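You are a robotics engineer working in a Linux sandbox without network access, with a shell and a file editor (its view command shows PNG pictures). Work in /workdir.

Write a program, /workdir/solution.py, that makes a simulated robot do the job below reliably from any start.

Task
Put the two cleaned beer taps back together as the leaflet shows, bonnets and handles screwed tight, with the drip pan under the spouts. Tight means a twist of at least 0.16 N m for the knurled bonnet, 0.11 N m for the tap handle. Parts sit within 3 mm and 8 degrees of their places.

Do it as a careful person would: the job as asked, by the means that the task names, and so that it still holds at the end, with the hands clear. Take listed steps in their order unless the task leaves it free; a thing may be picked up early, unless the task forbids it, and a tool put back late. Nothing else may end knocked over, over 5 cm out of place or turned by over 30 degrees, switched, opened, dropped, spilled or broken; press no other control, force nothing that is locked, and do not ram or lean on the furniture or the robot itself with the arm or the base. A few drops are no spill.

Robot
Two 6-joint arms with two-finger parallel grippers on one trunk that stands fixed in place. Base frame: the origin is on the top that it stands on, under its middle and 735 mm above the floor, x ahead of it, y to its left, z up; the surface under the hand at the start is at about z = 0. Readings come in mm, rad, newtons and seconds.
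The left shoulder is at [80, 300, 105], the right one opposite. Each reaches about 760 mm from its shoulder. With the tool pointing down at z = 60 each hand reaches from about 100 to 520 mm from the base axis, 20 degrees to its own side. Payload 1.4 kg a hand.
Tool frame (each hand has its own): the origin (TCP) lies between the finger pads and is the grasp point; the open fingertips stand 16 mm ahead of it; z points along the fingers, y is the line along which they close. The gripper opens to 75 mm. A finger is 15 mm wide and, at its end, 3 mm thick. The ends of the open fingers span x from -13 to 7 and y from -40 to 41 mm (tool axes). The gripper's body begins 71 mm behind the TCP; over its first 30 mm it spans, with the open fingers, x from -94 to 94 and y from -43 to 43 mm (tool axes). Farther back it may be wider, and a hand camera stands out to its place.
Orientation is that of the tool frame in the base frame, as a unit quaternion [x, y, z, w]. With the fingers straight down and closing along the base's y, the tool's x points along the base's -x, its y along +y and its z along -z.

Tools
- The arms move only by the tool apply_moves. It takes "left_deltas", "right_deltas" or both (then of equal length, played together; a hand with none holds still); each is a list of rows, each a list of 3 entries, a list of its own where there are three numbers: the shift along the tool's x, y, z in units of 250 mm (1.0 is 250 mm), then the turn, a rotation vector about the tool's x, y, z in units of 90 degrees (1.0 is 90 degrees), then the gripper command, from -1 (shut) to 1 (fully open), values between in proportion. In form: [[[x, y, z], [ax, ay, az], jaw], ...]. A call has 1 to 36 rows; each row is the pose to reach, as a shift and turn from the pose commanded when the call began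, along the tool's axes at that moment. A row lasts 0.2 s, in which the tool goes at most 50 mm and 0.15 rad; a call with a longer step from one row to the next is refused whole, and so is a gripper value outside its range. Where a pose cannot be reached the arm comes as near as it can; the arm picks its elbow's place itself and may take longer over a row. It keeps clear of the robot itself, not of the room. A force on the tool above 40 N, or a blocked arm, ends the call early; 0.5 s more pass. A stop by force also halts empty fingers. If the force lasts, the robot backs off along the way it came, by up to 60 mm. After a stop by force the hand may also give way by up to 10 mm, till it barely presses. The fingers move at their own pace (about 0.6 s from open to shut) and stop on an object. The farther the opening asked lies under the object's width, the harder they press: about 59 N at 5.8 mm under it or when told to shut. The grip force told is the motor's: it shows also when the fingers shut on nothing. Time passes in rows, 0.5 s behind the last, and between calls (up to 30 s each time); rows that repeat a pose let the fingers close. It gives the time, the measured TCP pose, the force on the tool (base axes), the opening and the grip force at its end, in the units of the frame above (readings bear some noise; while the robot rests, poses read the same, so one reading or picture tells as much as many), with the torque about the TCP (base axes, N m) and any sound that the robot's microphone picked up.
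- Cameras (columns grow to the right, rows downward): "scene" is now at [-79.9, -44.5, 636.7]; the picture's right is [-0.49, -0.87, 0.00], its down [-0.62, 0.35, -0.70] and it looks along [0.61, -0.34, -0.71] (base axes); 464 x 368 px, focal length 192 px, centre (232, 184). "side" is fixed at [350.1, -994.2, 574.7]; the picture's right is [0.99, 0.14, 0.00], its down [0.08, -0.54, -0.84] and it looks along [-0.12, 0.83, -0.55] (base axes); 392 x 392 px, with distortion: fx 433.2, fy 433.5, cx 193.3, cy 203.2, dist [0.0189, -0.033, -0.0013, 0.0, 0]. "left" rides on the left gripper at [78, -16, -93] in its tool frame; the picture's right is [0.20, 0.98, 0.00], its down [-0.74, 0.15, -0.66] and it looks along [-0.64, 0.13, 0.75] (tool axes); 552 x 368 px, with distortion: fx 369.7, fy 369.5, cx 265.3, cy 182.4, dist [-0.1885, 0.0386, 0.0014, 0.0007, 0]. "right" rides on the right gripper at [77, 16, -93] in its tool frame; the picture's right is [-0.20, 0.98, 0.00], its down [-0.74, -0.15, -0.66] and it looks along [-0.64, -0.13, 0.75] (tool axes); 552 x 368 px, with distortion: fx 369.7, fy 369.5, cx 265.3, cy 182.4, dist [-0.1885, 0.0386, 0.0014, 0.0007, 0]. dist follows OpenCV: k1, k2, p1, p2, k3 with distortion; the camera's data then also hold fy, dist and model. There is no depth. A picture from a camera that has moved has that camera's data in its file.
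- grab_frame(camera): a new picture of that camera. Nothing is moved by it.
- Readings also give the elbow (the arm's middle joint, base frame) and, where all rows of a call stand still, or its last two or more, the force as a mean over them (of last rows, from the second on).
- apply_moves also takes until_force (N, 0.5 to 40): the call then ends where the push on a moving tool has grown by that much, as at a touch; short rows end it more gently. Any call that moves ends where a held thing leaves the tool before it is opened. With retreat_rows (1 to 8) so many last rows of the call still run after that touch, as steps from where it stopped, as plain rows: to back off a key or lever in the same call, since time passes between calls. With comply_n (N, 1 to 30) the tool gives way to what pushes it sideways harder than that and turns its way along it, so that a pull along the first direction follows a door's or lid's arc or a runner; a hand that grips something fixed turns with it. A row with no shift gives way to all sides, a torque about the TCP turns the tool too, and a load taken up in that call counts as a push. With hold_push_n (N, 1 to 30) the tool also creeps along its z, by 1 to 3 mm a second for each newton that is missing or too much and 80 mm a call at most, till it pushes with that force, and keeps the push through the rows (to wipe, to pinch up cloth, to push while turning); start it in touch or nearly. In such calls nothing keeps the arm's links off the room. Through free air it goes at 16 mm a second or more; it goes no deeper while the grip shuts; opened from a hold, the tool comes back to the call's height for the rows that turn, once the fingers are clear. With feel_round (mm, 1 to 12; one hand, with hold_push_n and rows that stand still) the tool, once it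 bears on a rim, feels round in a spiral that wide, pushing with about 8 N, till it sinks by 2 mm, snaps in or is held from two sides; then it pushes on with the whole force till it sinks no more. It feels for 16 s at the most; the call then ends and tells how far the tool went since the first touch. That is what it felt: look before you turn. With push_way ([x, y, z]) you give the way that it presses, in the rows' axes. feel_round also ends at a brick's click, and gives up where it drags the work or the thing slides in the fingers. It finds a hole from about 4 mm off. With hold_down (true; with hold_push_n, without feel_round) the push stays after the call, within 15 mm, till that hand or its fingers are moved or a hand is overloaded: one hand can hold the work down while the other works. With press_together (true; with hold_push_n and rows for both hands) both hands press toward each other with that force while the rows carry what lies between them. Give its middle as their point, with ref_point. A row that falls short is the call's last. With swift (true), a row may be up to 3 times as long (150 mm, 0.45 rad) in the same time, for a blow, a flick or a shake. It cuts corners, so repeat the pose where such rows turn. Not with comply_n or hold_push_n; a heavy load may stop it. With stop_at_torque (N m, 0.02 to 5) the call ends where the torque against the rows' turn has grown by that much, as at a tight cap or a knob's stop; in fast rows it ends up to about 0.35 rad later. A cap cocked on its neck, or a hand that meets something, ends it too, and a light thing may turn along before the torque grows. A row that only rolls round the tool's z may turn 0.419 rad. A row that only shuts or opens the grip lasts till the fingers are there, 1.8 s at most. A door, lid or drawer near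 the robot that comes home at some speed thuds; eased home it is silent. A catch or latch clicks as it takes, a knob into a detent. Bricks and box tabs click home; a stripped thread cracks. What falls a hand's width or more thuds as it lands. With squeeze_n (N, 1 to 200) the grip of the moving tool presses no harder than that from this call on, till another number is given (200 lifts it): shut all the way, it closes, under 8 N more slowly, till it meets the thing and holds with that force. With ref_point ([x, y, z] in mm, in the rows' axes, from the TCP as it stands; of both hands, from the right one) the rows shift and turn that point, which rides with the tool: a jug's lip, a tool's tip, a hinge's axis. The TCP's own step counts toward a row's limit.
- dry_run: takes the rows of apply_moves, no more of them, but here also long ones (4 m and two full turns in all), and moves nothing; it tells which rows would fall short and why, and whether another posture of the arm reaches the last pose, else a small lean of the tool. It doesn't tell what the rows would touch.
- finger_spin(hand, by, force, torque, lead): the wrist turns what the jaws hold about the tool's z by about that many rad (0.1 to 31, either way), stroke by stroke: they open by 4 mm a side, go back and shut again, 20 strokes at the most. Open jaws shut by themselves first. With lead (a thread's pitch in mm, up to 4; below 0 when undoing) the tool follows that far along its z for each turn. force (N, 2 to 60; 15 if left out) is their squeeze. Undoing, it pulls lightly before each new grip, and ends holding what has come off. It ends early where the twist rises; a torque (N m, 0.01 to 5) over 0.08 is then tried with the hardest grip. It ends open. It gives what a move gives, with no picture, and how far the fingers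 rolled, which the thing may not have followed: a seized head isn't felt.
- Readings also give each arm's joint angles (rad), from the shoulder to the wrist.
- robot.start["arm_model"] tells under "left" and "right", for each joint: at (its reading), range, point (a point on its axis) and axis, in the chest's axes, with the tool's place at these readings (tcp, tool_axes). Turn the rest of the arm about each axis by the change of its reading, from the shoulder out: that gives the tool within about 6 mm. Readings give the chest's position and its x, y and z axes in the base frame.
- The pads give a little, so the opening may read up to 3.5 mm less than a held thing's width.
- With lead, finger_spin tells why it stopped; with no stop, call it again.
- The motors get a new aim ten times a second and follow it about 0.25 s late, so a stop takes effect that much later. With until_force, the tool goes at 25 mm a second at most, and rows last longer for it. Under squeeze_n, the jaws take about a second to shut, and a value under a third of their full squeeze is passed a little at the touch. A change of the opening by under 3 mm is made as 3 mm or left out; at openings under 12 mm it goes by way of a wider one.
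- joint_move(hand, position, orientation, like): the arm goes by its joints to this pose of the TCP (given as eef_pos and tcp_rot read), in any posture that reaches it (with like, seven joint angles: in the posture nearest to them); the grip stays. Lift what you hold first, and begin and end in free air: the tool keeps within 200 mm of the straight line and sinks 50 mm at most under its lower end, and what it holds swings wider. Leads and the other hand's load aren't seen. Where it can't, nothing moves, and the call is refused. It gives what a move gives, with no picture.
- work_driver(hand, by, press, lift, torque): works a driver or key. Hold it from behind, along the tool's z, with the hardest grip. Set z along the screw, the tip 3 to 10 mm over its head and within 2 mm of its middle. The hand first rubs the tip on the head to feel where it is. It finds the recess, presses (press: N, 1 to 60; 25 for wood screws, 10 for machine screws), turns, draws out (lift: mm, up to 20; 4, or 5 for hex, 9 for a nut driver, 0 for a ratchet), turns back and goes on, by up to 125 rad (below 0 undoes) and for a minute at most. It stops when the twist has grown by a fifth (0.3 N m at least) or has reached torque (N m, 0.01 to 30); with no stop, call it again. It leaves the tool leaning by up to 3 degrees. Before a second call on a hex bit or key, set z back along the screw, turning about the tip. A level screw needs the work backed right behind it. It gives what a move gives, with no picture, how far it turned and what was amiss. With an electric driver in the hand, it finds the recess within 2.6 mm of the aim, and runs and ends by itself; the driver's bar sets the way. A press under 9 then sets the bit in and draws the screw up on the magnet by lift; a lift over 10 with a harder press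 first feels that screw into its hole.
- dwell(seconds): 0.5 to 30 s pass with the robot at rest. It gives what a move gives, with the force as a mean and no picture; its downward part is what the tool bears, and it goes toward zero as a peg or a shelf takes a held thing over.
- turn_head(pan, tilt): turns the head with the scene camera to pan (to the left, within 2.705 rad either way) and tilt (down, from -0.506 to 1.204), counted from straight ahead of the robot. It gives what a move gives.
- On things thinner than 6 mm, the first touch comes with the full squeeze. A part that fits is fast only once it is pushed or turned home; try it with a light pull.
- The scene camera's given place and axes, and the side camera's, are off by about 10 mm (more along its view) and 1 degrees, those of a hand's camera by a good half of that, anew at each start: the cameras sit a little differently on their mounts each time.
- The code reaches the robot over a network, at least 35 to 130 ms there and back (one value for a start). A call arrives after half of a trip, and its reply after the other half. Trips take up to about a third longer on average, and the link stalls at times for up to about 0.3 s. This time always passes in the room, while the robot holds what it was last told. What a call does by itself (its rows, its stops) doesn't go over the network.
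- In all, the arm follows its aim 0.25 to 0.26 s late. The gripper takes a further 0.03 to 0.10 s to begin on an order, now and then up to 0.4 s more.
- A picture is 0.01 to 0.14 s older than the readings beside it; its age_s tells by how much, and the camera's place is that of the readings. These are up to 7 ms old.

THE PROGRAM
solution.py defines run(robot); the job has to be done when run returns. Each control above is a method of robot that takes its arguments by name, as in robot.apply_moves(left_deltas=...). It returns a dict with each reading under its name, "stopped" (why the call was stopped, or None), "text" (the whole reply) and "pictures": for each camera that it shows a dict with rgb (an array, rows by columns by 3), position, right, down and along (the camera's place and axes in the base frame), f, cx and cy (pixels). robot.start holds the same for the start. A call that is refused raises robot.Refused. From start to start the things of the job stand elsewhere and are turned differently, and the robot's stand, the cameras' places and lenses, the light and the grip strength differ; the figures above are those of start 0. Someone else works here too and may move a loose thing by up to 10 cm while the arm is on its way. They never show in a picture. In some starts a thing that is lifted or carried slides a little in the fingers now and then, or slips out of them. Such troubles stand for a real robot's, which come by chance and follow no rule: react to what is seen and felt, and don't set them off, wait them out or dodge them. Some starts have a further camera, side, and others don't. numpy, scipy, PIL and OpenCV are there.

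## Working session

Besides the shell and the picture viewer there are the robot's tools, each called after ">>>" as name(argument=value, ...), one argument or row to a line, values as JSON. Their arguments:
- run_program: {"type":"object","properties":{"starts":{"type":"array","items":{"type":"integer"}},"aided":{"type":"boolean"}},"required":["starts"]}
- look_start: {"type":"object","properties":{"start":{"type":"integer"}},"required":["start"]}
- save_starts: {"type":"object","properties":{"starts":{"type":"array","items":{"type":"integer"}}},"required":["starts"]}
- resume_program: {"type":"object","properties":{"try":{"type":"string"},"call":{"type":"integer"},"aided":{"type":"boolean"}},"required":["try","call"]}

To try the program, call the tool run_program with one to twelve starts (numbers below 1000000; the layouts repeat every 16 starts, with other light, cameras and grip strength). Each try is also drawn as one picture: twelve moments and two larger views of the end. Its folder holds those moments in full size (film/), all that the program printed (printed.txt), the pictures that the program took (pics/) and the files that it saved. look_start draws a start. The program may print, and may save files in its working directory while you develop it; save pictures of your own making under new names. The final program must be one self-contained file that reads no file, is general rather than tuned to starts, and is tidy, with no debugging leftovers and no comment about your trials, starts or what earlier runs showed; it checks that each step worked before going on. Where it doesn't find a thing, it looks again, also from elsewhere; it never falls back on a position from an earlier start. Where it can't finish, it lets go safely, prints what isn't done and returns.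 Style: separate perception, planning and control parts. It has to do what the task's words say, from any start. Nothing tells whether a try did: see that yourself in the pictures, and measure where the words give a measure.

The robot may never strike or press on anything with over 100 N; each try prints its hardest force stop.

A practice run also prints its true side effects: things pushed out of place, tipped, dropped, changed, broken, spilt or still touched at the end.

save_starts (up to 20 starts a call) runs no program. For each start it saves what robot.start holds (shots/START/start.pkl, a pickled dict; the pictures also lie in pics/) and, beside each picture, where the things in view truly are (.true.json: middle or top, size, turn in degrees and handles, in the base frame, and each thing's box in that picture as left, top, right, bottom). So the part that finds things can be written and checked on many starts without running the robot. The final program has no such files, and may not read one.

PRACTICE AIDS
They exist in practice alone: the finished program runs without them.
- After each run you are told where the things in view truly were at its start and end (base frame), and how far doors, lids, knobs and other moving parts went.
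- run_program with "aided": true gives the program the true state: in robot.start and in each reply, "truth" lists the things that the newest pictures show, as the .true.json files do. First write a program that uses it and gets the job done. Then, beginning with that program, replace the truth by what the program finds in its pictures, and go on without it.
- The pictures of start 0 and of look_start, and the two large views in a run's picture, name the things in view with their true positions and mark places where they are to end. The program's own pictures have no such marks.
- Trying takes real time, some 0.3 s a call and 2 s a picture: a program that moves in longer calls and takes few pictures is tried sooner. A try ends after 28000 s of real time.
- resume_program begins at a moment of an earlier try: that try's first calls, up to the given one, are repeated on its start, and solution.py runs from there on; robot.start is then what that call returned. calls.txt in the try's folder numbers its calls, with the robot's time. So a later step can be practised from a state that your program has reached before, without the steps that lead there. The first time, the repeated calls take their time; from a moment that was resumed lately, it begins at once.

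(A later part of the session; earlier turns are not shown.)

```bash
cd /workdir && cat src/60_work.py src/40_plan.py
```

```text
# ======================================================================================
# Control: looking, carrying and fitting
# ======================================================================================

PARTS = {"pan": 1, "bonnet": 2, "handle": 2, "holder": 2, "lever": 2, "seal": 2, "ring": 2}

# The fingertips' height on the part, its width there, the openings asked before and in the grip, the force,
# how far above the grip the open fingers pass, and the lift that frees the part from its peg or holder.
Grip = namedtuple("Grip", "height width opening shut force clear lift")
GRIPS = {
    "pan": Grip(7, 50, 68, 0, 25, 22, 7),
    "seal": Grip(-4.5, 17, 30, 14, 8, 17, 7),
    "lever": Grip(10, 7.5, 30, 0, 20, 42, 14.2),
    "ring": Grip(-4.5, 17, 30, 0, 12, 19, 7),
    "bonnet": Grip(4, 35, 52, 0, 20, 24, 7),
    "handle": Grip(40, 25, 46, 0, 24, 54, 10),
}

# Where one try after another aims when a part meets a rim: ahead, to the side, and turned about the vertical.
ASIDES = np.array([(0, 0, 0), (0, 0, 0), (0, 0.6, 0), (0, -0.6, 0), (1, 0, 0), (-1, 0, 0), (0, 1.2, 0), (0, -1.2, 0), (2, 0, 0), (-2, 0, 0)])
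KEYED_ASIDES = np.vstack([np.outer([0, -1, 1, -2, 2, -3, 3], (0, 0, 0.14)), ASIDES[2:6]])


def is_on_peg(part):
    return abs(part.position[2] - PEG_TOP) < 2.5


def grip_height(part):
    """The fingertips' height on a part; they reach down past it only where it rests on a peg."""
    height = GRIPS[part.kind].height
    return height if is_on_peg(part) else max(height, -0.3)


def overview(robot):
    """The rough poses of the board and the stand, from the head camera."""
    found = find_board_and_stand(Picture(robot.start["pictures"]["scene"]))
    for pan in (-0.7, -0.3, 0.3, 0.7):
        if found is None:
            robot.turn_head(pan=pan, tilt=0.85)
            found = find_board_and_stand(Picture(robot.grab_frame(camera="scene")["pictures"]["scene"]))
    if found is None:
        raise Trouble("the tap stand was not found")
    return found


class Worker:
    """One arm with its camera, and what it knows of the work."""

    def __init__(self, robot):
        self.board, stand = overview(robot)
        hand = "right" if stand[1, 3] < 0 else "left"
        chain = Chain(robot.start, hand)
        self.servo = Servo(robot, hand, chain)
        first = Picture(robot.start["pictures"][hand])
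        self.told_mount = inverse(self.servo.told_tool()) @ first.told_pose
        self.arm = ArmModel(chain, self.told_mount)
        self.world = World(self.arm)
        self.plan = Planner(self.world)
        self.stand = self.world.add(Thing("stand", stand), (15, 15, *STANDING, 0.05))
        self.fitted = {}
        self.held = self.taken_from = self.taken_with = self.missed_at = None

    def tool(self):
        return self.arm.forward(self.servo.joints, self.servo.sense)[0]

    def reach(self, tool, guess=None):
        joints = self.plan.joints_for(tool, guess)
        if joints is None:
            raise Trouble("a pose is out of reach")
        return joints

    def view(self):
        servo = self.servo
        picture = servo.picture(servo.hand)
        joints = servo.chain.solve(picture.told_pose @ inverse(self.told_mount), servo.joints)
        return View(picture, servo.joints if joints is None else joints, servo.sense, self.arm.mount, servo.opening)

    def look(self):
        if self.has_dropped():
            raise Trouble(f"the {self.held.kind} is not in the fingers")
        view = self.view()
        if self.held:
            back = inverse(self.tool())
            self.held.observe(view, -back[:3, 2], [(thing.kind, back @ thing.pose) for thing in self.world.things])
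        self.world.observe(view)
        return view

    def has_dropped(self):
        return self.held is not None and self.servo.opening < 0.6 * GRIPS[self.taken_from.kind].width

    def has_dropped_near(self, point, reach):
        return self.has_dropped() and np.linalg.norm((carry(self.tool(), TIP) - point)[:2]) < reach

    # ---- moving

    def travel(self, tool, opening=None, pace=25.0):
        """Goes by a clear way to this position, leaning the tool more if its reach requires it."""
        goal = self.plan.nearest(tool, 0.03)
        if goal is None:
            raise Trouble("a place is out of reach")
        if np.abs(self.servo.command - self.servo.sag - self.servo.joints).max() > 0.05:
            self.servo.rest()
        widest = max(self.servo.opening, opening or 0)
        self.servo.sag *= np.abs(goal - self.servo.joints).max() < 0.3
        self.servo.follow(self.plan.route(self.servo.joints, goal, Room(self.world.things, widest, self.held)), pace, opening)

    def line(self, tool, step):
        """The joint path of a straight move to this pose."""
        start = self.tool()
        twist, path = twist_between(start, tool), [self.servo.joints]
        count = 1 + int(max(np.linalg.norm(twist[:3]), 150 * np.linalg.norm(twist[3:])) / step)
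        for i in range(1, count):
            joints = self.plan.joints_for(nudged(start, twist * i / count), path[-1])
            path.append(path[-1] if joints is None else joints)
        return np.array(path[1:] + [self.reach(tool, path[-1])])

    def slide(self, tool, step=4.0):
        self.servo.play(self.servo.leading(self.line(tool, step)))

    def rise(self, height):
        """Goes straight up as far as it can, leaning the tool more if its reach requires it."""
        for share in (1, 0.6, 0.3):
            joints = self.plan.nearest(shifted(self.tool(), UP * height * share), 0.035)
            if joints is not None:
                return self.slide(self.arm.forward(joints)[0])

    def glide(self, tool, step=1.0):
        """A slow and exact straight move."""
        path = self.line(tool, step)
        self.servo.shake_along(np.vstack([path] + [path[-1]] * 3))

    def rates(self, point):
        """How a point of the tool frame moves per rad of each joint."""
        tool, pivots, axes = self.arm.forward(self.servo.joints, self.servo.sense)
        return joint_twists(pivots, axes, carry(tool, point))[:3]

    def trim(self, point, goal, across=0.35, height=0.8, tries=5):
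        """Brings a point of the tool frame to the goal with the wrist and the shoulder alone."""
        for _ in range(tries):
            error, rates = goal - carry(self.tool(), point), self.rates(point)
            if np.linalg.norm(error[:2]) < across and abs(error[2]) < height:
                return
            change = np.zeros(6)
            change[[3, 4]] = np.linalg.solve(rates[:2, [3, 4]], error[:2])
            if abs((error - rates @ change)[2]) > height:
                change[[1, 3, 4]] = np.linalg.solve(rates[:, [1, 3, 4]], error)
            chosen = np.linalg.norm(rates * change, axis=0) > 0.5 * across
            self.servo.shake_to(self.servo.joints + change * chosen, chosen, 1.4, 10)

    def settle(self, tool, point, across=0.35, height=0.8):
        target = self.reach(tool, self.servo.joints)
        if self.servo.shake_to(target) > 0.007:
            self.servo.shake_to(target)
        self.trim(point, carry(tool, point), across, height)

    def dip(self, point, depth, step=0.8):
        """Lowers a point of the tool frame with the shoulder alone, so that no other joint slips."""
        change = -depth / self.rates(point)[2, 1]
        shares = np.linspace(0, 1, 2 + int(abs(depth) / step))
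        self.servo.play(self.servo.joints + np.outer(shares * change + np.sign(change) * FRICTION[1], np.eye(6)[1]))

    def above(self, tool, point, gap):
        """The pose from which a dip by the gap leads to this one."""
        joints = self.reach(tool)
        _, pivots, axes = self.arm.forward(joints)
        joints[1] += gap / joint_twists(pivots, axes, carry(tool, point))[2, 1]
        return self.arm.forward(joints)[0]

    def line_up(self, place, spot, gaps, across):
        """Brings a spot of the load to rest the last of these gaps above its place, on the arc of a dip.

        place() gives the tool's pose with the load at its place, by what is known at that moment.
        """
        def aim(gap):
            point = self.held.point(z=spot)
            return point, self.above(place(), point, gap)

        point, tool = aim(gaps[0])
        self.settle(tool, point, 1.0, 1.5)
        point, tool = aim(gaps[1])
        self.dip(point, (carry(self.tool(), point) - carry(tool, point))[2], 1.5)
        for _ in range(4):
            self.look()
            point, tool = aim(gaps[1])
            point, tool = aim(gaps[1] - np.clip((carry(tool, point) - carry(self.tool(), point))[2], -1.5, 1.5))
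            if np.linalg.norm((carry(tool, point) - carry(self.tool(), point))[:2]) < 1.25 * across:
                return
            self.trim(point, carry(tool, point), across, 1.2)

    def height_of(self, spot):
        return carry(self.tool(), self.held.point(z=spot))[2]

    def lower(self, spot, height):
        """Dips a spot of the load to this height."""
        self.dip(self.held.point(z=spot), self.height_of(spot) - height)

    def swing(self, start, pivot, angle, sink=0.0):
        """Turns the tool from the start pose about the vertical through the pivot."""
        path = [self.servo.joints]
        for share in np.linspace(0, 1, 2 + int(abs(angle) / 0.12)):
            path.append(self.reach(shifted(turned(start, pivot, UP * angle * share), -UP * sink * share), path[-1]))
        self.servo.play(self.servo.leading(path[1:]))

    # ---- finding

    def calibrate_mount(self, tool):
        """Finds how the camera sits on the hand, from the fingers in its pictures."""
        for pitch in (0.0, 0.3, 0.6):
            self.travel(leaned(tool, tool[:3, 3], self.plan.bearing(tool[:3, 3]), pitch))
            shots = []
            for opening in (FULL_OPENING, 15, 45):
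                self.servo.grip(opening)
                shots.append((self.servo.picture(self.servo.hand), self.servo.opening))
            mount = find_mount(shots, self.told_mount)
            if mount is not None:
                self.arm.mount = mount
                return
        raise Trouble("the fingers do not show in the hand camera")

    def survey(self):
        stops = self.plan.survey(self.board, self.stand.pose)
        swing = self.plan.bearing(self.tool()[:3, 3]) - self.plan.bearing(stops[0][:3, 3])
        self.calibrate_mount(turned(stops[0], self.plan.foot, UP * swing))
        for index, stop in enumerate(stops):
            self.travel(stop, FULL_OPENING, 30)
            view = self.look()
            if index:
                discover(self.world, view, self.board, PARTS)
        for kind, number in PARTS.items():
            for rank, thing in enumerate(sorted(self.world.of_kind(kind), key=lambda thing: -thing.sightings)):
                if rank >= number or thing.sightings < 2:
                    self.world.remove(thing)
        self.search(PARTS)

    def missing(self):
        return [kind for kind, number in PARTS.items() if len(self.world.of_kind(kind)) < number]

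    def search(self, kinds):
        """Looks on while things of these kinds are missing: near where one was missed, then all over the board."""
        stops = [] if self.missed_at is None else self.plan.around(self.missed_at)
        for stop in stops + self.plan.survey(self.board, self.stand.pose, 30):
            sought = self.missing()
            if not set(sought) & set(kinds):
                return
            self.travel(stop, FULL_OPENING, 30)
            discover(self.world, self.look(), self.board, ["holder"] * ("lever" in sought) + sought)

    def find(self, kind):
        """The loose parts of a kind."""
        self.search([kind])
        if kind in self.missing():
            raise Trouble(f"a {kind} was not found")
        return [thing for thing in self.world.of_kind(kind) if thing not in self.fitted.values()]

    def nearest(self, kind, point):
        return min(self.find(kind), key=lambda thing: np.linalg.norm(thing.position - point))

    def miss(self, part):
        """Forgets a part that is not where it should be, along with what it stood in."""
        self.missed_at = part.position
        self.fitted = {key: thing for key, thing in self.fitted.items() if thing is not part}
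        for thing in list(self.world.things):
            if thing is part or (thing.kind == "holder" and np.linalg.norm(thing.position - part.position) < 30 and not thing.shows()):
                self.world.remove(thing)
        raise Trouble(f"the {part.kind} is not where it should be")

    # ---- taking and leaving

    def room_for(self, part):
        return Room([thing for thing in self.world.things if thing is not part], GRIPS[part.kind].opening)

    def take(self, part, pitch, yaws, across=0.5, higher=0.0):
        """Grips a part, facing along that of the yaws which leaves the hand most room."""
        def tip():
            return part.point(z=grip_height(part) + higher)

        def grasp(rise=0.0):
            return by_tip(tip() + UP * rise, heading(part.pose) + turn, pitch)

        grip, turn = GRIPS[part.kind], self.plan.roomiest(tip(), yaws, pitch, self.room_for(part)) - heading(part.pose)
        self.world.loosen(part, (0.7, 0.7, 0, 0, 0, 0))
        for back, rise in ((grip.clear + 45, 0), (0, grip.clear)):
            self.travel(grasp(rise) @ pose((0, 0, -back)), grip.opening)
            self.look()
            if not part.shows():
                self.miss(part)
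        self.glide(grasp(), 2.0)
        self.look()
        self.trim(TIP, carry(grasp(), TIP), across, max(across, 0.7))
        self.servo.grip(grip.shut, grip.force)
        if is_on_peg(part) and not near(self.world.of_kind("peg"), part.position, 20):
            self.world.add(Thing("peg", upright(part.position * [1, 1, 0])), (1, 1, *STANDING, 1e-3), part)
        frame = inverse(self.tool()) @ part.pose
        self.world.remove(part)
        self.held = Load(part.kind, frame, carry(frame, UP * max(grip.height + 4, 2.5)))
        self.taken_from, self.taken_with = part, grasp()
        self.look()

    def insert(self, place, spot, clear, across, depth, asides=ASIDES):
        """Sinks a spot of the load by this depth past the pose place(), trying again a little aside while it meets a rim."""
        def aim():
            tool = turned(place(), carry(place(), self.held.point(z=spot)), UP * yaw)
            return shifted(tool, carry(upright(0, heading(tool)), (-ahead, -aside, 0)))

        for ahead, aside, yaw in asides:
            self.line_up(aim, spot, (clear, 5), across)
            mouth = carry(place(), self.held.point(z=spot))[2]
            self.lower(spot, mouth - 4)
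            self.glide(shifted(aim(), -UP * depth), 0.7)
            self.look()
            if self.height_of(spot) < mouth - 3.5:
                return
            clear = 9
            self.glide(shifted(aim(), UP * clear))
            self.look()
        raise Trouble(f"the {self.taken_from.kind} does not go in")

    def let_go(self, frame, spread, on=None):
        """Opens the fingers; the part is taken to come to rest near this pose."""
        part = Thing(self.taken_from.kind, frame)
        self.servo.grip(GRIPS[part.kind].opening)
        self.servo.sag[:] = 0
        self.held = None
        return self.world.add(part, spread, on)

    def put_back(self):
        """Returns the load to where it was taken from."""
        home = self.taken_from.position
        grip, foot = GRIPS[self.taken_from.kind], LEVER_FOOT if self.taken_from.kind == "lever" else 0

        def place():
            return holding(self.held, self.taken_with, home + UP * grip.lift)

        self.travel(shifted(place(), UP * 25))
        self.look()
        self.insert(place, foot, 9, 0.7, grip.lift, 3 * ASIDES)
        part = self.let_go(upright(home, heading(self.tool() @ self.held.pose)), (1, 1, 0.5, 0.05, 0.05, 0.02))
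        self.rise(grip.clear)
        return part

    def lose(self):
        """Notes that the load is gone from the fingers and may lie somewhere below them."""
        self.missed_at, self.held = carry(self.tool(), TIP), None

    def recover(self):
        """Empties the hand after trouble and brings it into free air."""
        if self.has_dropped():
            self.lose()
        if self.held:
            self.rise(35)
            self.put_back()
        self.servo.grip(min(FULL_OPENING, max(self.servo.opening + 16, 30)))
        self.servo.sag[:] = 0
        self.rise(30)
# ======================================================================================
# Planning
# ======================================================================================

def tool_pose(position, yaw, pitch):
    """The tool pointing down, its fingertips swung forward by the pitch, facing along the yaw."""
    return pose(position, rotation(UP * yaw) @ rotation([0, -pitch, 0]) @ np.diag([-1.0, 1.0, -1.0]))


def by_tip(tip, yaw, pitch):
    """The tool pose that has the middle of the fingertips' ends at this point."""
    tool = tool_pose(tip, yaw, pitch)
    return shifted(tool, -tool[:3, :3] @ TIP)


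SKINS = {kind: np.vstack([solid.skin() for solid in solids]) for kind, solids in SOLIDS.items()}
DIRECTIONS = unit(np.delete(np.indices((3, 3, 3)).reshape(3, -1).T - 1.0, 13, axis=0))
TRAVEL_GAP = 14.0


def leaned(tool, pivot, bearing, angle):
    """The tool swung about the pivot so that it points farther out along the bearing."""
    return turned(tool, pivot, -angle * level(bearing + np.pi / 2))


def holding(load, tool, position, axis=UP):
    """The tool pose nearest to the given one that has its load at this position, along this axis."""
    present = (tool @ load.pose)[:3, 2]
    tool = turned(tool, tool[:3, 3], unit(cross(present, axis)) * np.arccos(np.clip(present @ axis, -1, 1)))
    return shifted(tool, position - carry(tool, load.position))


class Room:
    """Tells how far the hand and its load keep from the things and the board."""

    def __init__(self, things, opening, load=None):
        self.things, self.points = things, np.vstack([carry(thing.pose, SKINS[thing.kind]) for thing in things])
        self.tips = grid([-7, 0, 8], np.outer([1, -1], [opening / 2 - 0.5, opening / 2 + 5]).ravel(), TIP[2])
        pieces = finger_hulls(opening) + [WRIST.corners(), HAND_CAMERA.corners()] + (load.hulls() if load else [])
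        pieces += [(FINGER_BASE.corners() + [0, opening / 2, 0]) * [1, side, 1] for side in (1, -1)]
        self.corners = np.vstack(pieces)
        self.pieces = []
        for piece in pieces:
            normals = np.unique(np.vstack([ConvexHull(piece).equations[:, :3], DIRECTIONS]).round(3), axis=0)
            self.pieces.append((piece.min(0) - 30, piece.max(0) + 30, normals, (piece @ normals.T).max(0)))

    def gap(self, tool):
        local = carry(inverse(tool), self.points)
        local = local[(np.abs(local) < 220).all(1)]
        gap = min(30.0, carry(tool, self.corners)[:, 2].min())
        for low, high, normals, extents in self.pieces:
            near = local[((local > low) & (local < high)).all(1)]
            if len(near):
                gap = min(gap, (near @ normals.T - extents).max(1).min())
        return gap

    def stops_tips(self, tool):
        """Whether a fingertip lies in or under a thing."""
        tips, sky = carry(tool, self.tips), tool[:3, 3] + 1000 * UP
        return any(solid.hides(carry(inverse(thing.pose), tips), carry(inverse(thing.pose), sky)).any()
                   for thing in near(self.things, sky, 190) for solid in SOLIDS[thing.kind])


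class Planner:
    """Turns true tool poses into joint angles and finds ways between them."""

    def __init__(self, world):
        self.world, self.arm, self.chain = world, world.arm, world.arm.chain
        self.foot = self.chain.pivots[0] * [1, 1, 0]

    def bearing(self, point):
        return np.arctan2(point[1] - self.foot[1], point[0] - self.foot[0])

    def joints_for(self, tool, guess=None, margin=0.025):
        """The joint angles for this pose, or None if it is out of reach."""
        if guess is None:
            bearing = self.bearing(tool[:3, 3])
            roll = wrapped(bearing - np.arctan2(tool[1, 1], tool[0, 1]) + np.pi / 2)
            guess = self.arm.USUAL_POSTURE + [bearing, 0, 0, 0, 0, roll]
        joints = self.chain.solve(tool, guess, self.arm.forward)
        return joints if joints is not None and self.chain.margin(joints) >= margin and self._off_itself(joints) > 90 else None

    def _off_itself(self, joints):
        """How far the hand camera keeps from the arm's foot and upper link."""
        tool, pivots, _ = self.chain.forward(joints)
        trunk = np.vstack([np.linspace(self.foot, pivots[1], 5), np.linspace(pivots[1], pivots[2], 12)])
        return np.linalg.norm(trunk - carry(tool, self.arm.mount[:3, 3]), axis=1).min()

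    def nearest(self, tool, margin=0.05):
        """Joint angles for this position, with the tool leaned no more than its reach requires; or None."""
        for angle in sorted(np.radians(np.arange(-20, 41, 2)), key=abs):
            joints = self.joints_for(leaned(tool, tool[:3, 3], self.bearing(tool[:3, 3]), angle), margin=margin)
            if joints is not None:
                return joints
        return None

    def _ways_out(self, joints):
        """Ways from a pose into free air: none, straight up, and up and back toward the arm's foot."""
        tool = self.arm.forward(joints)[0]
        outward = level(self.bearing(tool[:3, 3]))
        back = -outward * max(0.0, (tool[:3, 3] - self.foot) @ outward - 200)
        lists = [[UP * rise] for rise in (25, 60, 100, 150, 200)]
        lists += [[UP * rise, UP * rise + back] for rise in (25, 70, 120)] + [[back], [back, back + UP * 110]]
        ways = [[self.nearest(shifted(tool, shift)) for shift in shifts] for shifts in lists]
        return [[joints]] + [[joints] + way for way in ways if all(stop is not None for stop in way)]

    def route(self, start, goal, room):
        """The shortest clear way between two postures, as a list of postures after the first."""
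        ends = [(tool[:3, 3], room.gap(tool) - 1.5) for tool in (self.arm.forward(joints)[0] for joints in (start, goal))]
        known = {}

        def is_free(joints, widening):
            tool = self.arm.forward(joints)[0]
            least = min(TRAVEL_GAP, *(gap + widening * np.linalg.norm(tool[:3, 3] - end) for end, gap in ends))
            return room.gap(tool) >= least and self._off_itself(joints) >= min(82, self._off_itself(start))

        def is_clear(first, second, widening):
            key = (id(first), id(second), widening)
            if key not in known:
                steps = np.linspace(first, second, 2 + int(np.abs(second - first).max() / 0.03))
                known[key] = all(is_free(joints, widening) for joints in steps)
            return known[key]

        if is_clear(start, goal, 0.15):
            return [goal]
        ways_in = self._ways_out(goal)
        ways = [out + back[::-1] for out in self._ways_out(start) for back in ways_in]
        ways.sort(key=lambda way: np.abs(np.diff(way, axis=0) * [1.5, 1.5, 1, 0.5, 0.5, 0.3]).max(1).sum())
        for widening in (0.15, 0.03):
            for way in ways:
                if all(is_clear(first, second, widening) for first, second in zip(way, way[1:])):
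                    return way[1:]
        raise Trouble("there is no clear way")

    def least_pitch(self, tools_at, wish):
        """The smallest pitch from the wish on at which all of tools_at(pitch) are within reach."""
        for pitch in wish + np.radians(np.arange(0, 40)):
            if all(self.joints_for(tool, margin=0.045) is not None for tool in tools_at(pitch)):
                return pitch
        raise Trouble("a place is out of reach")

    def widest_stroke(self, tip, room):
        """The pitch at which the tool swings farthest about the vertical through this tip, and the least and most yaw."""
        def limit(pitch, sense):
            yaw = None
            for trial in self.bearing(tip) + sense * np.arange(0, 1.35, 0.1):
                tool = by_tip(tip, trial, pitch)
                if self.joints_for(tool, margin=0.06) is None or room.gap(tool) < 10:
                    break
                yaw = trial
            return yaw

        options = [(pitch, limit(pitch, -1), limit(pitch, 1)) for pitch in np.radians(np.arange(8, 41, 4))]
        options = [option for option in options if option[1] is not None]
        if not options:
            raise Trouble("there is no room to turn the hand")
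        return max(options, key=lambda option: option[2] - option[1] - 2.2 * option[0])

    def ease(self, tip, yaw, pitch, room):
        """How freely the tool comes down to this tip; minus infinity where it can't."""
        tools = [by_tip(tip + UP * rise, yaw, pitch) for rise in (0, 15, 40)]
        postures, gaps = [self.joints_for(tool, margin=0.06) for tool in tools], [room.gap(tool) for tool in tools]
        if any(joints is None for joints in postures) or min(gaps) < -2 or room.stops_tips(tools[0]):
            return -np.inf
        return np.minimum(gaps, 12).sum() + 40 * min(0.14, *map(self.chain.margin, postures))

    def roomiest(self, tip, yaws, pitch, room):
        """The yaw with which the tool comes down to this tip most freely; the earlier ones are preferred."""
        merits = [self.ease(tip, yaw, pitch, room) - 0.5 * index for index, yaw in enumerate(yaws)]
        if max(merits) == -np.inf:
            raise Trouble("there is no room for the hand")
        return yaws[np.argmax(merits)]

    def change_of_grip(self, tip, turn, pitch, room):
        """The yaws at which to leave a thing at this tip and to take it again, so that the grip turns by this much or half a turn less."""
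        starts = self.bearing(tip) + np.arange(-1.5, 1.51, 0.1)
        pairs = [(yaw, yaw + change) for yaw in starts for change in (turn, turn - np.copysign(np.pi, turn))]
        return max(pairs, key=lambda pair: min(self.ease(tip, yaw, pitch, room) - abs(yaw - self.bearing(tip)) for yaw in pair))

    def outlook(self, bearing, distance, height, pitch):
        return tool_pose(self.foot + distance * level(bearing) + UP * height, bearing, np.radians(pitch))

    def survey(self, board, stand, rise=0):
        """Poses for looking over the board, from the stand outward to either end."""
        ends = sorted(self.bearing(carry(board, [0, side * BOARD_SIZE[1] / 2, 0])) for side in (1, -1))
        middle = self.bearing(stand[:3, 3])
        outward = [np.linspace(middle, end, 4)[1:] for end in (ends[1] - 0.1, ends[0] + 0.05)]
        stops = [(middle, 205, 16), (middle, 165, 6)]
        for bearings in outward:
            stops += [(bearing, 205, 18) for bearing in bearings] + [(bearing + 0.1, 165, 6) for bearing in bearings[::-1]]
        return [self.outlook(bearing, 215 - rise / 2, height + rise, pitch) for bearing, height, pitch in stops]

    def around(self, point):
        """Poses for looking at the board around a point, less those that are out of reach or leave the hand no room."""
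        room, bearing = Room(self.world.things, FULL_OPENING), self.bearing(point)
        stops = [tool_pose(point * [1, 1, 0] - back * level(bearing + turn) + UP * 140, bearing + turn, np.radians(6))
                 for turn, back in ((0, 60), (0, 130), (1, 60), (-1, 60), (0, -10))]
        return [stop for stop in stops if room.gap(stop) > TRAVEL_GAP and self.joints_for(stop, margin=0.05) is not None]
```

```bash
cd /workdir && cat src/36_search.py src/34_world.py; cat dev/replay.py dev/r1.py
```

```text
# ======================================================================================
# Perception: searching by colour
# ======================================================================================

def ramp(values, low, high):
    return np.clip((values - low) / (high - low), 0, 1)


def sample(image, picture, pixels, covered=None):
    """The image's values at these pixels; NaN where they can't be seen."""
    columns, rows = np.moveaxis(np.clip(pixels + 0.5, 0, picture.size - 1).astype(int), -1, 0)
    seen = picture.holds(pixels, 1)
    if covered is not None:
        seen &= ~covered[rows, columns]
    values = image[rows, columns]
    return np.where(seen.reshape(seen.shape + (1,) * (values.ndim - seen.ndim)), values, np.nan)


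def mean_seen(values, share=0.6):
    """The mean over the last axis; NaN where too few values were seen."""
    count = np.isfinite(values).sum(-1)
    return np.where(count >= share * values.shape[-1], np.nansum(values, -1) / np.maximum(count, 1), np.nan)


def board_grid(board, step, margin=0.0):
    half = np.array(BOARD_SIZE[:2]) / 2 + margin
    return carry(board, grid(np.arange(-half[0], half[0], step), np.arange(-half[1], half[1], step)))


def colour_cues(picture, camera, board, covered=None):
    """Maps from 0 to 1 of the things' colours, judged against the grey of the board."""
    logs = np.log(picture.sharp + 6)
    greys = sample(logs, picture, picture.project(camera, board_grid(board, 8, -25)), covered)
    greys = greys[np.isfinite(greys[:, 0])]
    if len(greys) < 10:
        return None
    logs = logs - np.median(greys, axis=0)
    light, red, yellow = logs.mean(2), logs[..., 0] - logs[..., 1], logs[..., 1] - logs[..., 2]
    return {
        "red": ramp(red - np.maximum(yellow, 0), 0.35, 0.65),
        "white": ramp(light, 0.15, 0.35) * ramp(red + yellow, 0.55, 0.4),
        "glare": ramp(picture.sharp.min(2), 215, 235) * ramp(red + yellow, 0.1, 0.05),
        "cream": ramp(yellow, 0.04, 0.12),
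        "brass": ramp(yellow - 0.5 * red, 0.35, 0.55),
        "dark wood": ramp(red, 0.2, 0.32) * ramp(red, 0.85, 0.65) * ramp(yellow - red, 0.1, -0.02) * ramp(light, 0.1, -0.15),
        "light wood": ramp(yellow, 0.1, 0.18) * ramp(red, 0.05, 0.11) * ramp(red + yellow, 0.7, 0.55) * ramp(light, -1.05, -0.8),
        "dark": ramp(light, -0.4, -0.8) * ramp(np.hypot(red, yellow), 0.3, 0.2),
        "grey": ramp(np.hypot(red, yellow), 0.2, 0.1) * ramp(light, 0.45, 0.25) * ramp(light, -1.3, -0.9),
    }


def best_places(scores, places, least, apart, most=4):
    scores, found = np.nan_to_num(scores, nan=-1.0), []
    while len(found) < most and len(scores) and scores.max() > least:
        best = scores.argmax()
        found.append((scores[best], places[best]))
        scores = np.where(np.linalg.norm(places - places[best], axis=1) < apart, -1.0, scores)
    return found


def contrast(cue, picture, camera, places, inside, outside, covered=None):
    """For a shape at each place: how much more of the cue lies on its inside points than on those around it."""
    means = [mean_seen(sample(cue, picture, picture.project(camera, places[:, None] + points), covered)) for points in (inside, outside)]
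    return means[0] - means[1]


def find_board_and_stand(picture):
    """The rough poses of the board and the stand in the work frame, from an overview picture; or None."""
    camera = shifted(picture.told_pose, -UP * BOARD_SIZE[2])
    logs = np.log(cv2.GaussianBlur(picture.rgb, (0, 0), 1.2) + 6)
    greyness = np.clip(logs[..., 2] - logs[..., 0], -0.6, 0.1)

    def border(inset):
        x, y = np.array(BOARD_SIZE[:2]) / 2 - inset
        return np.vstack([grid([-x, x], np.linspace(-y, y, 9)), grid(np.linspace(-x, x, 6)[1:-1], [-y, y])])

    def best_pose(cue, places, yaws, inside, outside):
        scores = np.array([contrast(cue, picture, camera, places, carry(upright(0, yaw), inside), carry(upright(0, yaw), outside)) for yaw in yaws])
        yaw, place = np.unravel_index(np.nan_to_num(scores, nan=-1.0).argmax(), scores.shape)
        return scores[yaw, place], upright(places[place], yaws[yaw])

    yaws = np.radians(np.arange(-48, 49, 6))
    _, board = best_pose(greyness, grid(np.arange(200, 601, 20), np.arange(-600, 601, 20)), yaws, border(30), border(-30))
    near = np.arange(-32, 33, 4)
    score, board = best_pose(greyness, board[:3, 3] + grid(near, near), heading(board) + np.radians(np.arange(-6, 7)), border(8), border(-8))
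    cues = colour_cues(picture, camera, board)
    if not score > 0.1 or cues is None:
        return None
    places = board_grid(board, 3, -50)
    brass = np.vstack([grid([55], np.linspace(-68, 68, 8), 100), np.linspace([50, 0, 30], [50, 0, 75], 5)])
    places = places[mean_seen(sample(cues["brass"], picture, picture.project(camera, places[:, None] + brass))) > 0.25]
    score, stand = best_by_edges(picture, camera, "stand", places, heading(board) + np.radians(np.arange(-30, 31, 3)))
    return (board, stand) if score > 0.2 else None


def best_by_edges(picture, camera, kind, places, yaws, covered=None):
    """The score and the pose, among these places and headings, at which a thing's edges suit the picture best."""
    best = (0.0, None)
    middle = places.mean(0) if len(places) else None
    for yaw in yaws if len(places) else ():
        frame = upright(middle, yaw)
        eye = carry(inverse(frame), camera[:3, 3])
        points, tangents = (np.vstack(each) for each in zip(*[solid.edges(eye, 3.0) for solid in SOLIDS[kind]]))
        shown = ~np.any([solid.hides(points, eye) for solid in SOLIDS[kind]], axis=0)
        thinned = slice(None, None, max(1, shown.sum() // 120))
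        points, tangents = points[shown][thinned] @ frame[:3, :3].T, unit(tangents[shown][thinned]) @ frame[:3, :3].T
        pixels = picture.project(camera, places[:, None] + points)
        normals = (picture.project(camera, places[:, None] + points + tangents) - pixels)[..., ::-1] * [1, -1]
        scores = picture.edge_score(pixels, normals, covered)
        if scores.max() > best[0]:
            best = (scores.max(), upright(places[scores.argmax()], yaw))
    return best


# For each small part: its colour, points within it, points on the board around it, and the height of its base.
PATTERNS = {
    "seal": ("red", circle(7.4, 3.5), circle(17, 0), PEG_TOP),
    "ring": ("white", circle(6.7, 5.5), circle(17, 0), PEG_TOP),
    "bonnet": ("brass", np.vstack([circle(13, 19), circle(13, 3)]), circle(32, 8), 0.0),
    "holder": ("light wood", np.vstack([circle(11.5, 15), circle(10, 3)]), circle(26, 7), 0.0),
    "handle": ("dark wood", np.vstack([circle(6, z, 4) for z in (26, 36, 46, 56)]), circle(22, 4), 0.0),
}


def candidates(kind, view, camera, board, cues):
    """The poses at which the picture may show a thing of this kind, the likeliest first."""
    def share(colour, points):
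        pixels = view.picture.project(camera, places[:, None] + points)
        return mean_seen(sample(cues[colour], view.picture, pixels, view.covered))

    if kind == "pan":
        places = board_grid(board, 3, 5)
        places = places[share("dark", circle(14, 12)) > 0.25]
        places = places[share("grey", circle(48, 5)) > 0.4]
        score, frame = best_by_edges(view.picture, camera, kind, places, np.radians(np.arange(-90, 90, 4)), view.covered)
        return [frame] if score > 0.4 else []
    colour, inside, outside, height = PATTERNS[kind]
    places = board_grid(board, 2.5, -15 if kind == "holder" else 10) + UP * height
    places = places[share(colour, inside[::3]) + (share("glare", inside[::3]) if kind == "ring" else 0) > 0.3]
    places = places[share("grey", outside) > 0.55]
    scores = share(colour, inside) - share(colour, outside)
    if kind == "handle":
        ferrule = share("brass", circle(5, 6, 6))
        scores = np.minimum(scores, ferrule) + 0.1 * (scores + ferrule)
    if kind == "ring":
        # In an overexposed picture the board is as white as a ring, which then shows by the pin in its hole.
        scores = np.maximum(scores, ramp(share("glare", inside), 0.75, 1) * share("cream", circle(2, 4.5, 6)))
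    return [upright(place) for _, place in best_places(scores, places, 0.45, 25)]


def near(things, position, reach):
    return [thing for thing in things if np.linalg.norm((thing.position - position)[:2]) < reach]


def discover_levers(world, view):
    """Looks for levers that stand in the holders in view."""
    for holder in world.of_kind("holder"):
        if holder.shows() and not near(world.of_kind("lever"), holder.position, 15):
            lever = world.add(Thing("lever", upright(holder.point(z=BALL_IN_HOLDER))), (0.4, 0.4, 0.3, 0.03, 0.03, 1e-3), holder)
            world.observe(view, [lever])
            if not (lever.shows() and lever.match > 0.6):
                world.remove(lever)
    for lever in world.of_kind("lever"):
        lever.sightings += lever.shows()


def discover(world, view, board, kinds):
    """Searches the view for things of these kinds: a known one gains a sighting, a new one joins the world."""
    camera = world.camera(view)
    cues = colour_cues(view.picture, camera, board, view.covered)
    if cues is None:
        return
    for stand in world.of_kind("stand"):
        steel = silhouette(view.picture, camera, [carry(stand.pose, solid.corners()) for solid in SOLIDS["stand"]], 2)
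        for colour in set(cues) - {"red", "grey"}:
            cues[colour][steel] = 0

    for kind in kinds:
        if kind == "lever":
            discover_levers(world, view)
            continue
        for frame in candidates(kind, view, camera, board, cues):
            known = [thing for thing in near(world.of_kind(kind), frame[:3, 3], 8) if thing.shows()]
            if not known:
                faint = kind == "ring" and view.picture.overexposed
                height = 4.0 if kind in ("seal", "ring") and not faint else STANDING[0]
                new = world.add(Thing(kind, frame), (4, 4, height, *STANDING[1:], 0.06 if kind == "pan" else 1e-3))
                world.observe(view, [new])
                rivals = near([thing for thing in world.things if thing is not new], new.position, 70 if kind == "pan" else 18)
                rivals = [thing for thing in rivals if thing.kind == kind or (kind != "pan" and thing.kind not in ("stand", "lever", "peg"))]
                wins = new.shows() and new.match > max([0.55 if faint else 0.7] + [thing.match + 0.04 for thing in rivals])
                for thing in rivals if wins else [new]:
                    world.remove(thing)
                known = [new] if wins else []
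            for thing in known:
                thing.sightings += 1


# ======================================================================================
# Perception: where the things are, and what the arm's errors are
# ======================================================================================

STANDING = (0.1, 0.002, 0.002)
GOOD_MATCH = 0.5


class Thing:
    """A thing of some kind with its pose; match and seen tell how it showed in the last picture."""

    def __init__(self, kind, frame):
        self.kind, self.pose = kind, frame
        self.match, self.seen, self.sightings = 0.0, 0, 0

    @property
    def position(self):
        return self.pose[:3, 3]

    def point(self, x=0.0, y=0.0, z=0.0):
        return carry(self.pose, [x, y, z])

    def shows(self):
        return self.seen >= 10 and self.match >= GOOD_MATCH


class View:
    """A hand camera picture with the arm's state, and the pixels that the hand and its load cover."""

    def __init__(self, picture, joints, sense, mount, opening):
        self.picture, self.joints, self.sense, self.mount, self.opening = picture, joints, sense, mount, opening
        self.by_side = {side: silhouette(picture, mount, finger_hulls(opening, [side]), 3) for side in (1, -1)}
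        self.fingers = self.covered = self.by_side[1] | self.by_side[-1]

    def behind_fingers(self, outline):
        """Which points of an outline in the tool frame the fingers may hide; one hides nothing on the camera's side of its pad."""
        columns, rows = outline.pixels.astype(int).T
        return np.any([mask[rows, columns] & (np.maximum(side * outline.points[:, 1], side * self.mount[1, 3]) > self.opening / 2 - 1)
                       for side, mask in self.by_side.items()], axis=0)


def outline_of(picture, camera, placed, covered=None, blockers=(), spacing=4):
    """The outline of (kind, pose) pairs, less what they, the blockers and the covered pixels hide."""
    eye = camera[:3, 3]
    points, tangents, owners, solids = [np.zeros((0, 3))], [np.zeros((0, 3))], [np.zeros(0, int)], []
    for index, (kind, frame) in enumerate(list(placed) + list(blockers)):
        local_eye = carry(inverse(frame), eye)
        for solid in SOLIDS[kind]:
            way = carry(frame, solid.centre) - eye
            distance = np.linalg.norm(way)
            if way @ camera[:3, 2] < 0.65 * distance - solid.radius:
                continue
            solids.append((solid, frame, way))
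            if index < len(placed):
                spots, ways = solid.edges(local_eye, spacing * distance / picture.focal[0])
                points.append(carry(frame, spots))
                tangents.append(ways @ frame[:3, :3].T)
                owners.append(np.full(len(spots), index))
    outline = Outline(picture, camera, np.vstack(points), np.vstack(tangents), np.concatenate(owners))
    outline.keep(unit(outline.points - eye) @ camera[:3, 2] > 0.65).keep_seen(picture, covered)
    rays, hidden = unit(outline.points - eye), np.zeros(len(outline), bool)
    for solid, frame, way in solids:
        near = ~hidden & (way @ way - (rays @ way) ** 2 < solid.radius ** 2)
        if near.any():
            back = inverse(frame)
            hidden[near] = solid.hides(carry(back, outline.points[near]), carry(back, eye))
    return outline.keep(~hidden)


def point_weights(outline, kinds):
    """Neighbouring edge points err alike, so each thing counts as a limited number of them."""
    counts = np.bincount(outline.owners, minlength=len(kinds))
    limits = np.array([{"stand": 90, "pan": 50}.get(kind, 25) for kind in kinds])
    return np.minimum(1, limits / np.maximum(counts, 1))[outline.owners]


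class World:
    """A Kalman filter over the arm's errors and the poses of the things."""

    def __init__(self, arm):
        self.arm, self.things = arm, []
        self.covariance = np.diag(arm.spread ** 2)
        self.last_joints = arm.chain.rest

    def slot(self, thing):
        start = len(self.arm.errors) + 6 * self.things.index(thing)
        return slice(start, start + 6)

    def of_kind(self, kind):
        return [thing for thing in self.things if thing.kind == kind]

    def spread(self, thing):
        return np.sqrt(np.diag(self.covariance)[self.slot(thing)])

    def _following(self, thing, leader):
        """The twist of a thing per twist of another one that carries it."""
        matrix = np.eye(6)
        matrix[:3, 3:] = cross(np.eye(3), thing.position - leader.position).T
        return matrix

    def add(self, thing, spread, on=None):
        size = len(self.covariance)
        grow = np.vstack([np.eye(size), np.zeros((6, size))])
        if on is not None:
            grow[size:, self.slot(on)] = self._following(thing, on)
        self.covariance = grow @ self.covariance @ grow.T
        self.covariance[size:, size:] += np.diag(np.square(spread))
        self.things.append(thing)
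        return thing

    def remove(self, thing):
        kept = np.delete(np.arange(len(self.covariance)), self.slot(thing))
        self.covariance = self.covariance[np.ix_(kept, kept)]
        self.things.remove(thing)

    def loosen(self, thing, spread, riders=()):
        """Allows for a move of the thing, and of those that ride on it."""
        moves = np.zeros((len(self.covariance), 6))
        for each in (thing, *riders):
            moves[self.slot(each)] = self._following(each, thing) * spread
        self.covariance += moves @ moves.T

    def _let_drift(self, joints):
        """The arm's unexplained errors change as it moves."""
        travel = np.abs(joints - self.last_joints)
        kept = np.full(6, 0.96 * np.exp(-travel.max() / 0.3))
        kept[0] *= np.exp(-travel[0] / 0.01)
        slot = self.arm.slot["drift"]
        self.arm.errors[slot] *= kept
        self.covariance[slot] *= kept[:, None]
        self.covariance[:, slot] *= kept
        self.covariance[slot, slot] += np.diag((1 - kept ** 2) * self.arm.spread[slot] ** 2)
        self.last_joints = joints

    def camera(self, view):
        return self.arm.camera(view.joints, view.sense)[0]

    def _outline(self, view, things, change):
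        count = len(self.arm.errors)
        before = self.arm.errors
        self.arm.errors = before + change[:count]
        camera, twists = self.arm.camera(view.joints, view.sense)
        self.arm.errors = before
        placed = [(thing.kind, nudged(thing.pose, change[self.slot(thing)])) for thing in things]
        others = [(thing.kind, thing.pose) for thing in self.things if thing not in things]
        outline = outline_of(view.picture, camera, placed, view.covered, others)
        motion = np.zeros((len(outline), len(change)))
        motion[:, :count] = -outline.motion(camera[:3, 3]) @ twists
        for index, thing in enumerate(things):
            own = outline.owners == index
            motion[own, self.slot(thing)] = outline.motion(placed[index][1][:3, 3])[own]
        return outline, motion, point_weights(outline, [thing.kind for thing in things])

    def _fit(self, view, things, covariance):
        """The score of the best fit under this covariance, and what fit_to_edges tells of it."""
        def outline_at(change):
            return self._outline(view, things, change)

        start = np.zeros(len(covariance))
        outline, motion, weights = outline_at(start)
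        spread = np.percentile(np.sqrt(((motion @ covariance) * motion).sum(1)), 80) if len(outline) >= 10 else 0
        for reach, rolls in ((min(60, int(3 * spread)), np.arange(-4, 5) * 0.025), (10, (-0.015, 0, 0.015))) if spread > 5 else ():
            if len(outline) >= 10:
                start += change_for(best_shift(view.picture, outline, reach, view.covered, rolls), motion, covariance)
                outline, motion, weights = outline_at(start)
        for _ in range(int(spread > 1.5) + int(spread > 5)):
            if len(outline) >= 10:
                start += search_edges(view.picture, outline, motion, weights, covariance)
                outline, motion, weights = outline_at(start)
        change, covariance, outline, trust = fit_to_edges(outline_at, view.picture, covariance, (1.4, 0.8), start)
        weights = point_weights(outline, [thing.kind for thing in things])
        return trust @ weights / (weights.sum() + 5), change, covariance, outline, trust

    def _doubted(self):
        """The covariance if the arm's errors were much less well known than the pictures so far suggest."""
        covariance, count = self.covariance.copy(), len(self.arm.errors)
        covariance[:count, :count] += np.diag((0.25 * self.arm.spread) ** 2)
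        return covariance

    def observe(self, view, things=None):
        """Corrects the estimate by the edges of these things. Those that don't fit the picture are left out."""
        self._let_drift(view.joints)
        things = list(self.things if things is None else things)
        fit = self._fit(view, things, self.covariance)
        if fit[0] < 0.68 and len(fit[3]) > 100:
            fit = max(fit, self._fit(view, things, self._doubted()), key=lambda each: each[0] + 0.04 * (each is fit))
        while True:
            _, change, covariance, outline, trust = fit
            for index, thing in enumerate(things):
                own = outline.owners == index
                thing.seen, thing.match = own.sum(), trust[own].mean() if own.any() else 0.0
            fitting = [thing for thing in things if thing.seen < 10 or thing.shows()]
            if len(fitting) == len(things):
                break
            if not fitting:
                return
            things = fitting
            fit = self._fit(view, things, self.covariance)
        self.arm.errors = self.arm.errors + change[:len(self.arm.errors)]
        for thing in self.things:
            thing.pose = nudged(thing.pose, change[self.slot(thing)])
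        self.covariance = (covariance + covariance.T) / 2


"""offline replay of a run's readings and pictures"""
from S import *
import os
class Tape:
    def __init__(s,run):
        s.run=run; s.log=pickle.load(open(f'runs/{run}/log.pkl','rb'))
        p=f'runs/{run}/start.pkl'; s.start=pickle.load(open(p if os.path.exists(p) else f'shots/{run.split("start")[1]}/start.pkl','rb'))
        s.Refused=Exception; s.i=0
    def pic(s,n,cam='right'):
        p=f'runs/{s.run}/pic{n:04d}.pkl'
        if os.path.exists(p):
            d=pickle.load(open(p,'rb')); d['rgb']=cv2.imdecode(d['rgb'],1); return d
        import glob
        k=[m for m,name,_ in s.log if name=='grab_frame'].index(n); b=sorted(glob.glob(f'runs/{s.run}/pics/*_{cam}.png'))[k+1][:-4]; d=json.load(open(b+'.json')); d['rgb']=cv2.imread(b+'.png')[:,:,::-1]; return d
    def grab_frame(s,camera): return {'pictures':{camera:s.pic(s.n,camera)}}
    def frames(s,w,last=10**9):
        for n,name,r in s.log:
            if n>last: return
            s.n=n
            if name=='grab_frame': yield n
            elif 'right_eef_pos' in r: w.servo._take(r)
def survey(run,verbose=True,last=35):
    t=Tape(run); w=Worker(t); shots=[]; k=0; out=[]
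    for n in t.frames(w,last):
        if len(shots)<3:
            shots.append((w.servo.picture('right'),w.servo.opening))
            if len(shots)==3: w.arm.mount=find_mount(shots,w.told_mount)
            continue
        t0=time.time(); b=w.tool(); v=w.look(); t1=time.time()
        if 0<k<14: discover(w.world,v,w.board,PARTS)
        k+=1; out.append(w.stand.match if w.stand.seen>60 else np.nan)
        if verbose: print(n,f'{t1-t0:.2f}',(twist_between(b,w.tool())*[1,1,1,1e3,1e3,1e3]).round(1),w.stand.seen,' '.join(f'{x.kind[:2]}{x.match*100:.0f}' for x in w.world.things if x.seen>=10))
    return w,out
if __name__=='__main__':
    for run in sys.argv[2:]:
        w,out=survey(run,last=int(sys.argv[1]))
        print({k:(w.arm.errors[s]*np.where(w.arm.spread[s]<.1,1e3,1)).round(1).tolist() for k,s in w.arm.slot.items()})
import replay,S
from replay import *
_c=S.candidates
def cand(kind,view,camera,board,cues):
    r=_c(kind,view,camera,board,cues)
    if kind=='ring': print('cand',[f[:2,3].round().tolist() for f in r])
    return r
S.candidates=cand
_o=World.observe
def obs(s,view,things=None):
    _o(s,view,things)
    for t in (things or s.things):
        if t.kind=='ring' and t.seen: print('   ','new' if things else 'old',t.position.round(1),round(t.match,2),t.seen)
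World.observe=obs
survey(sys.argv[1],False)
```

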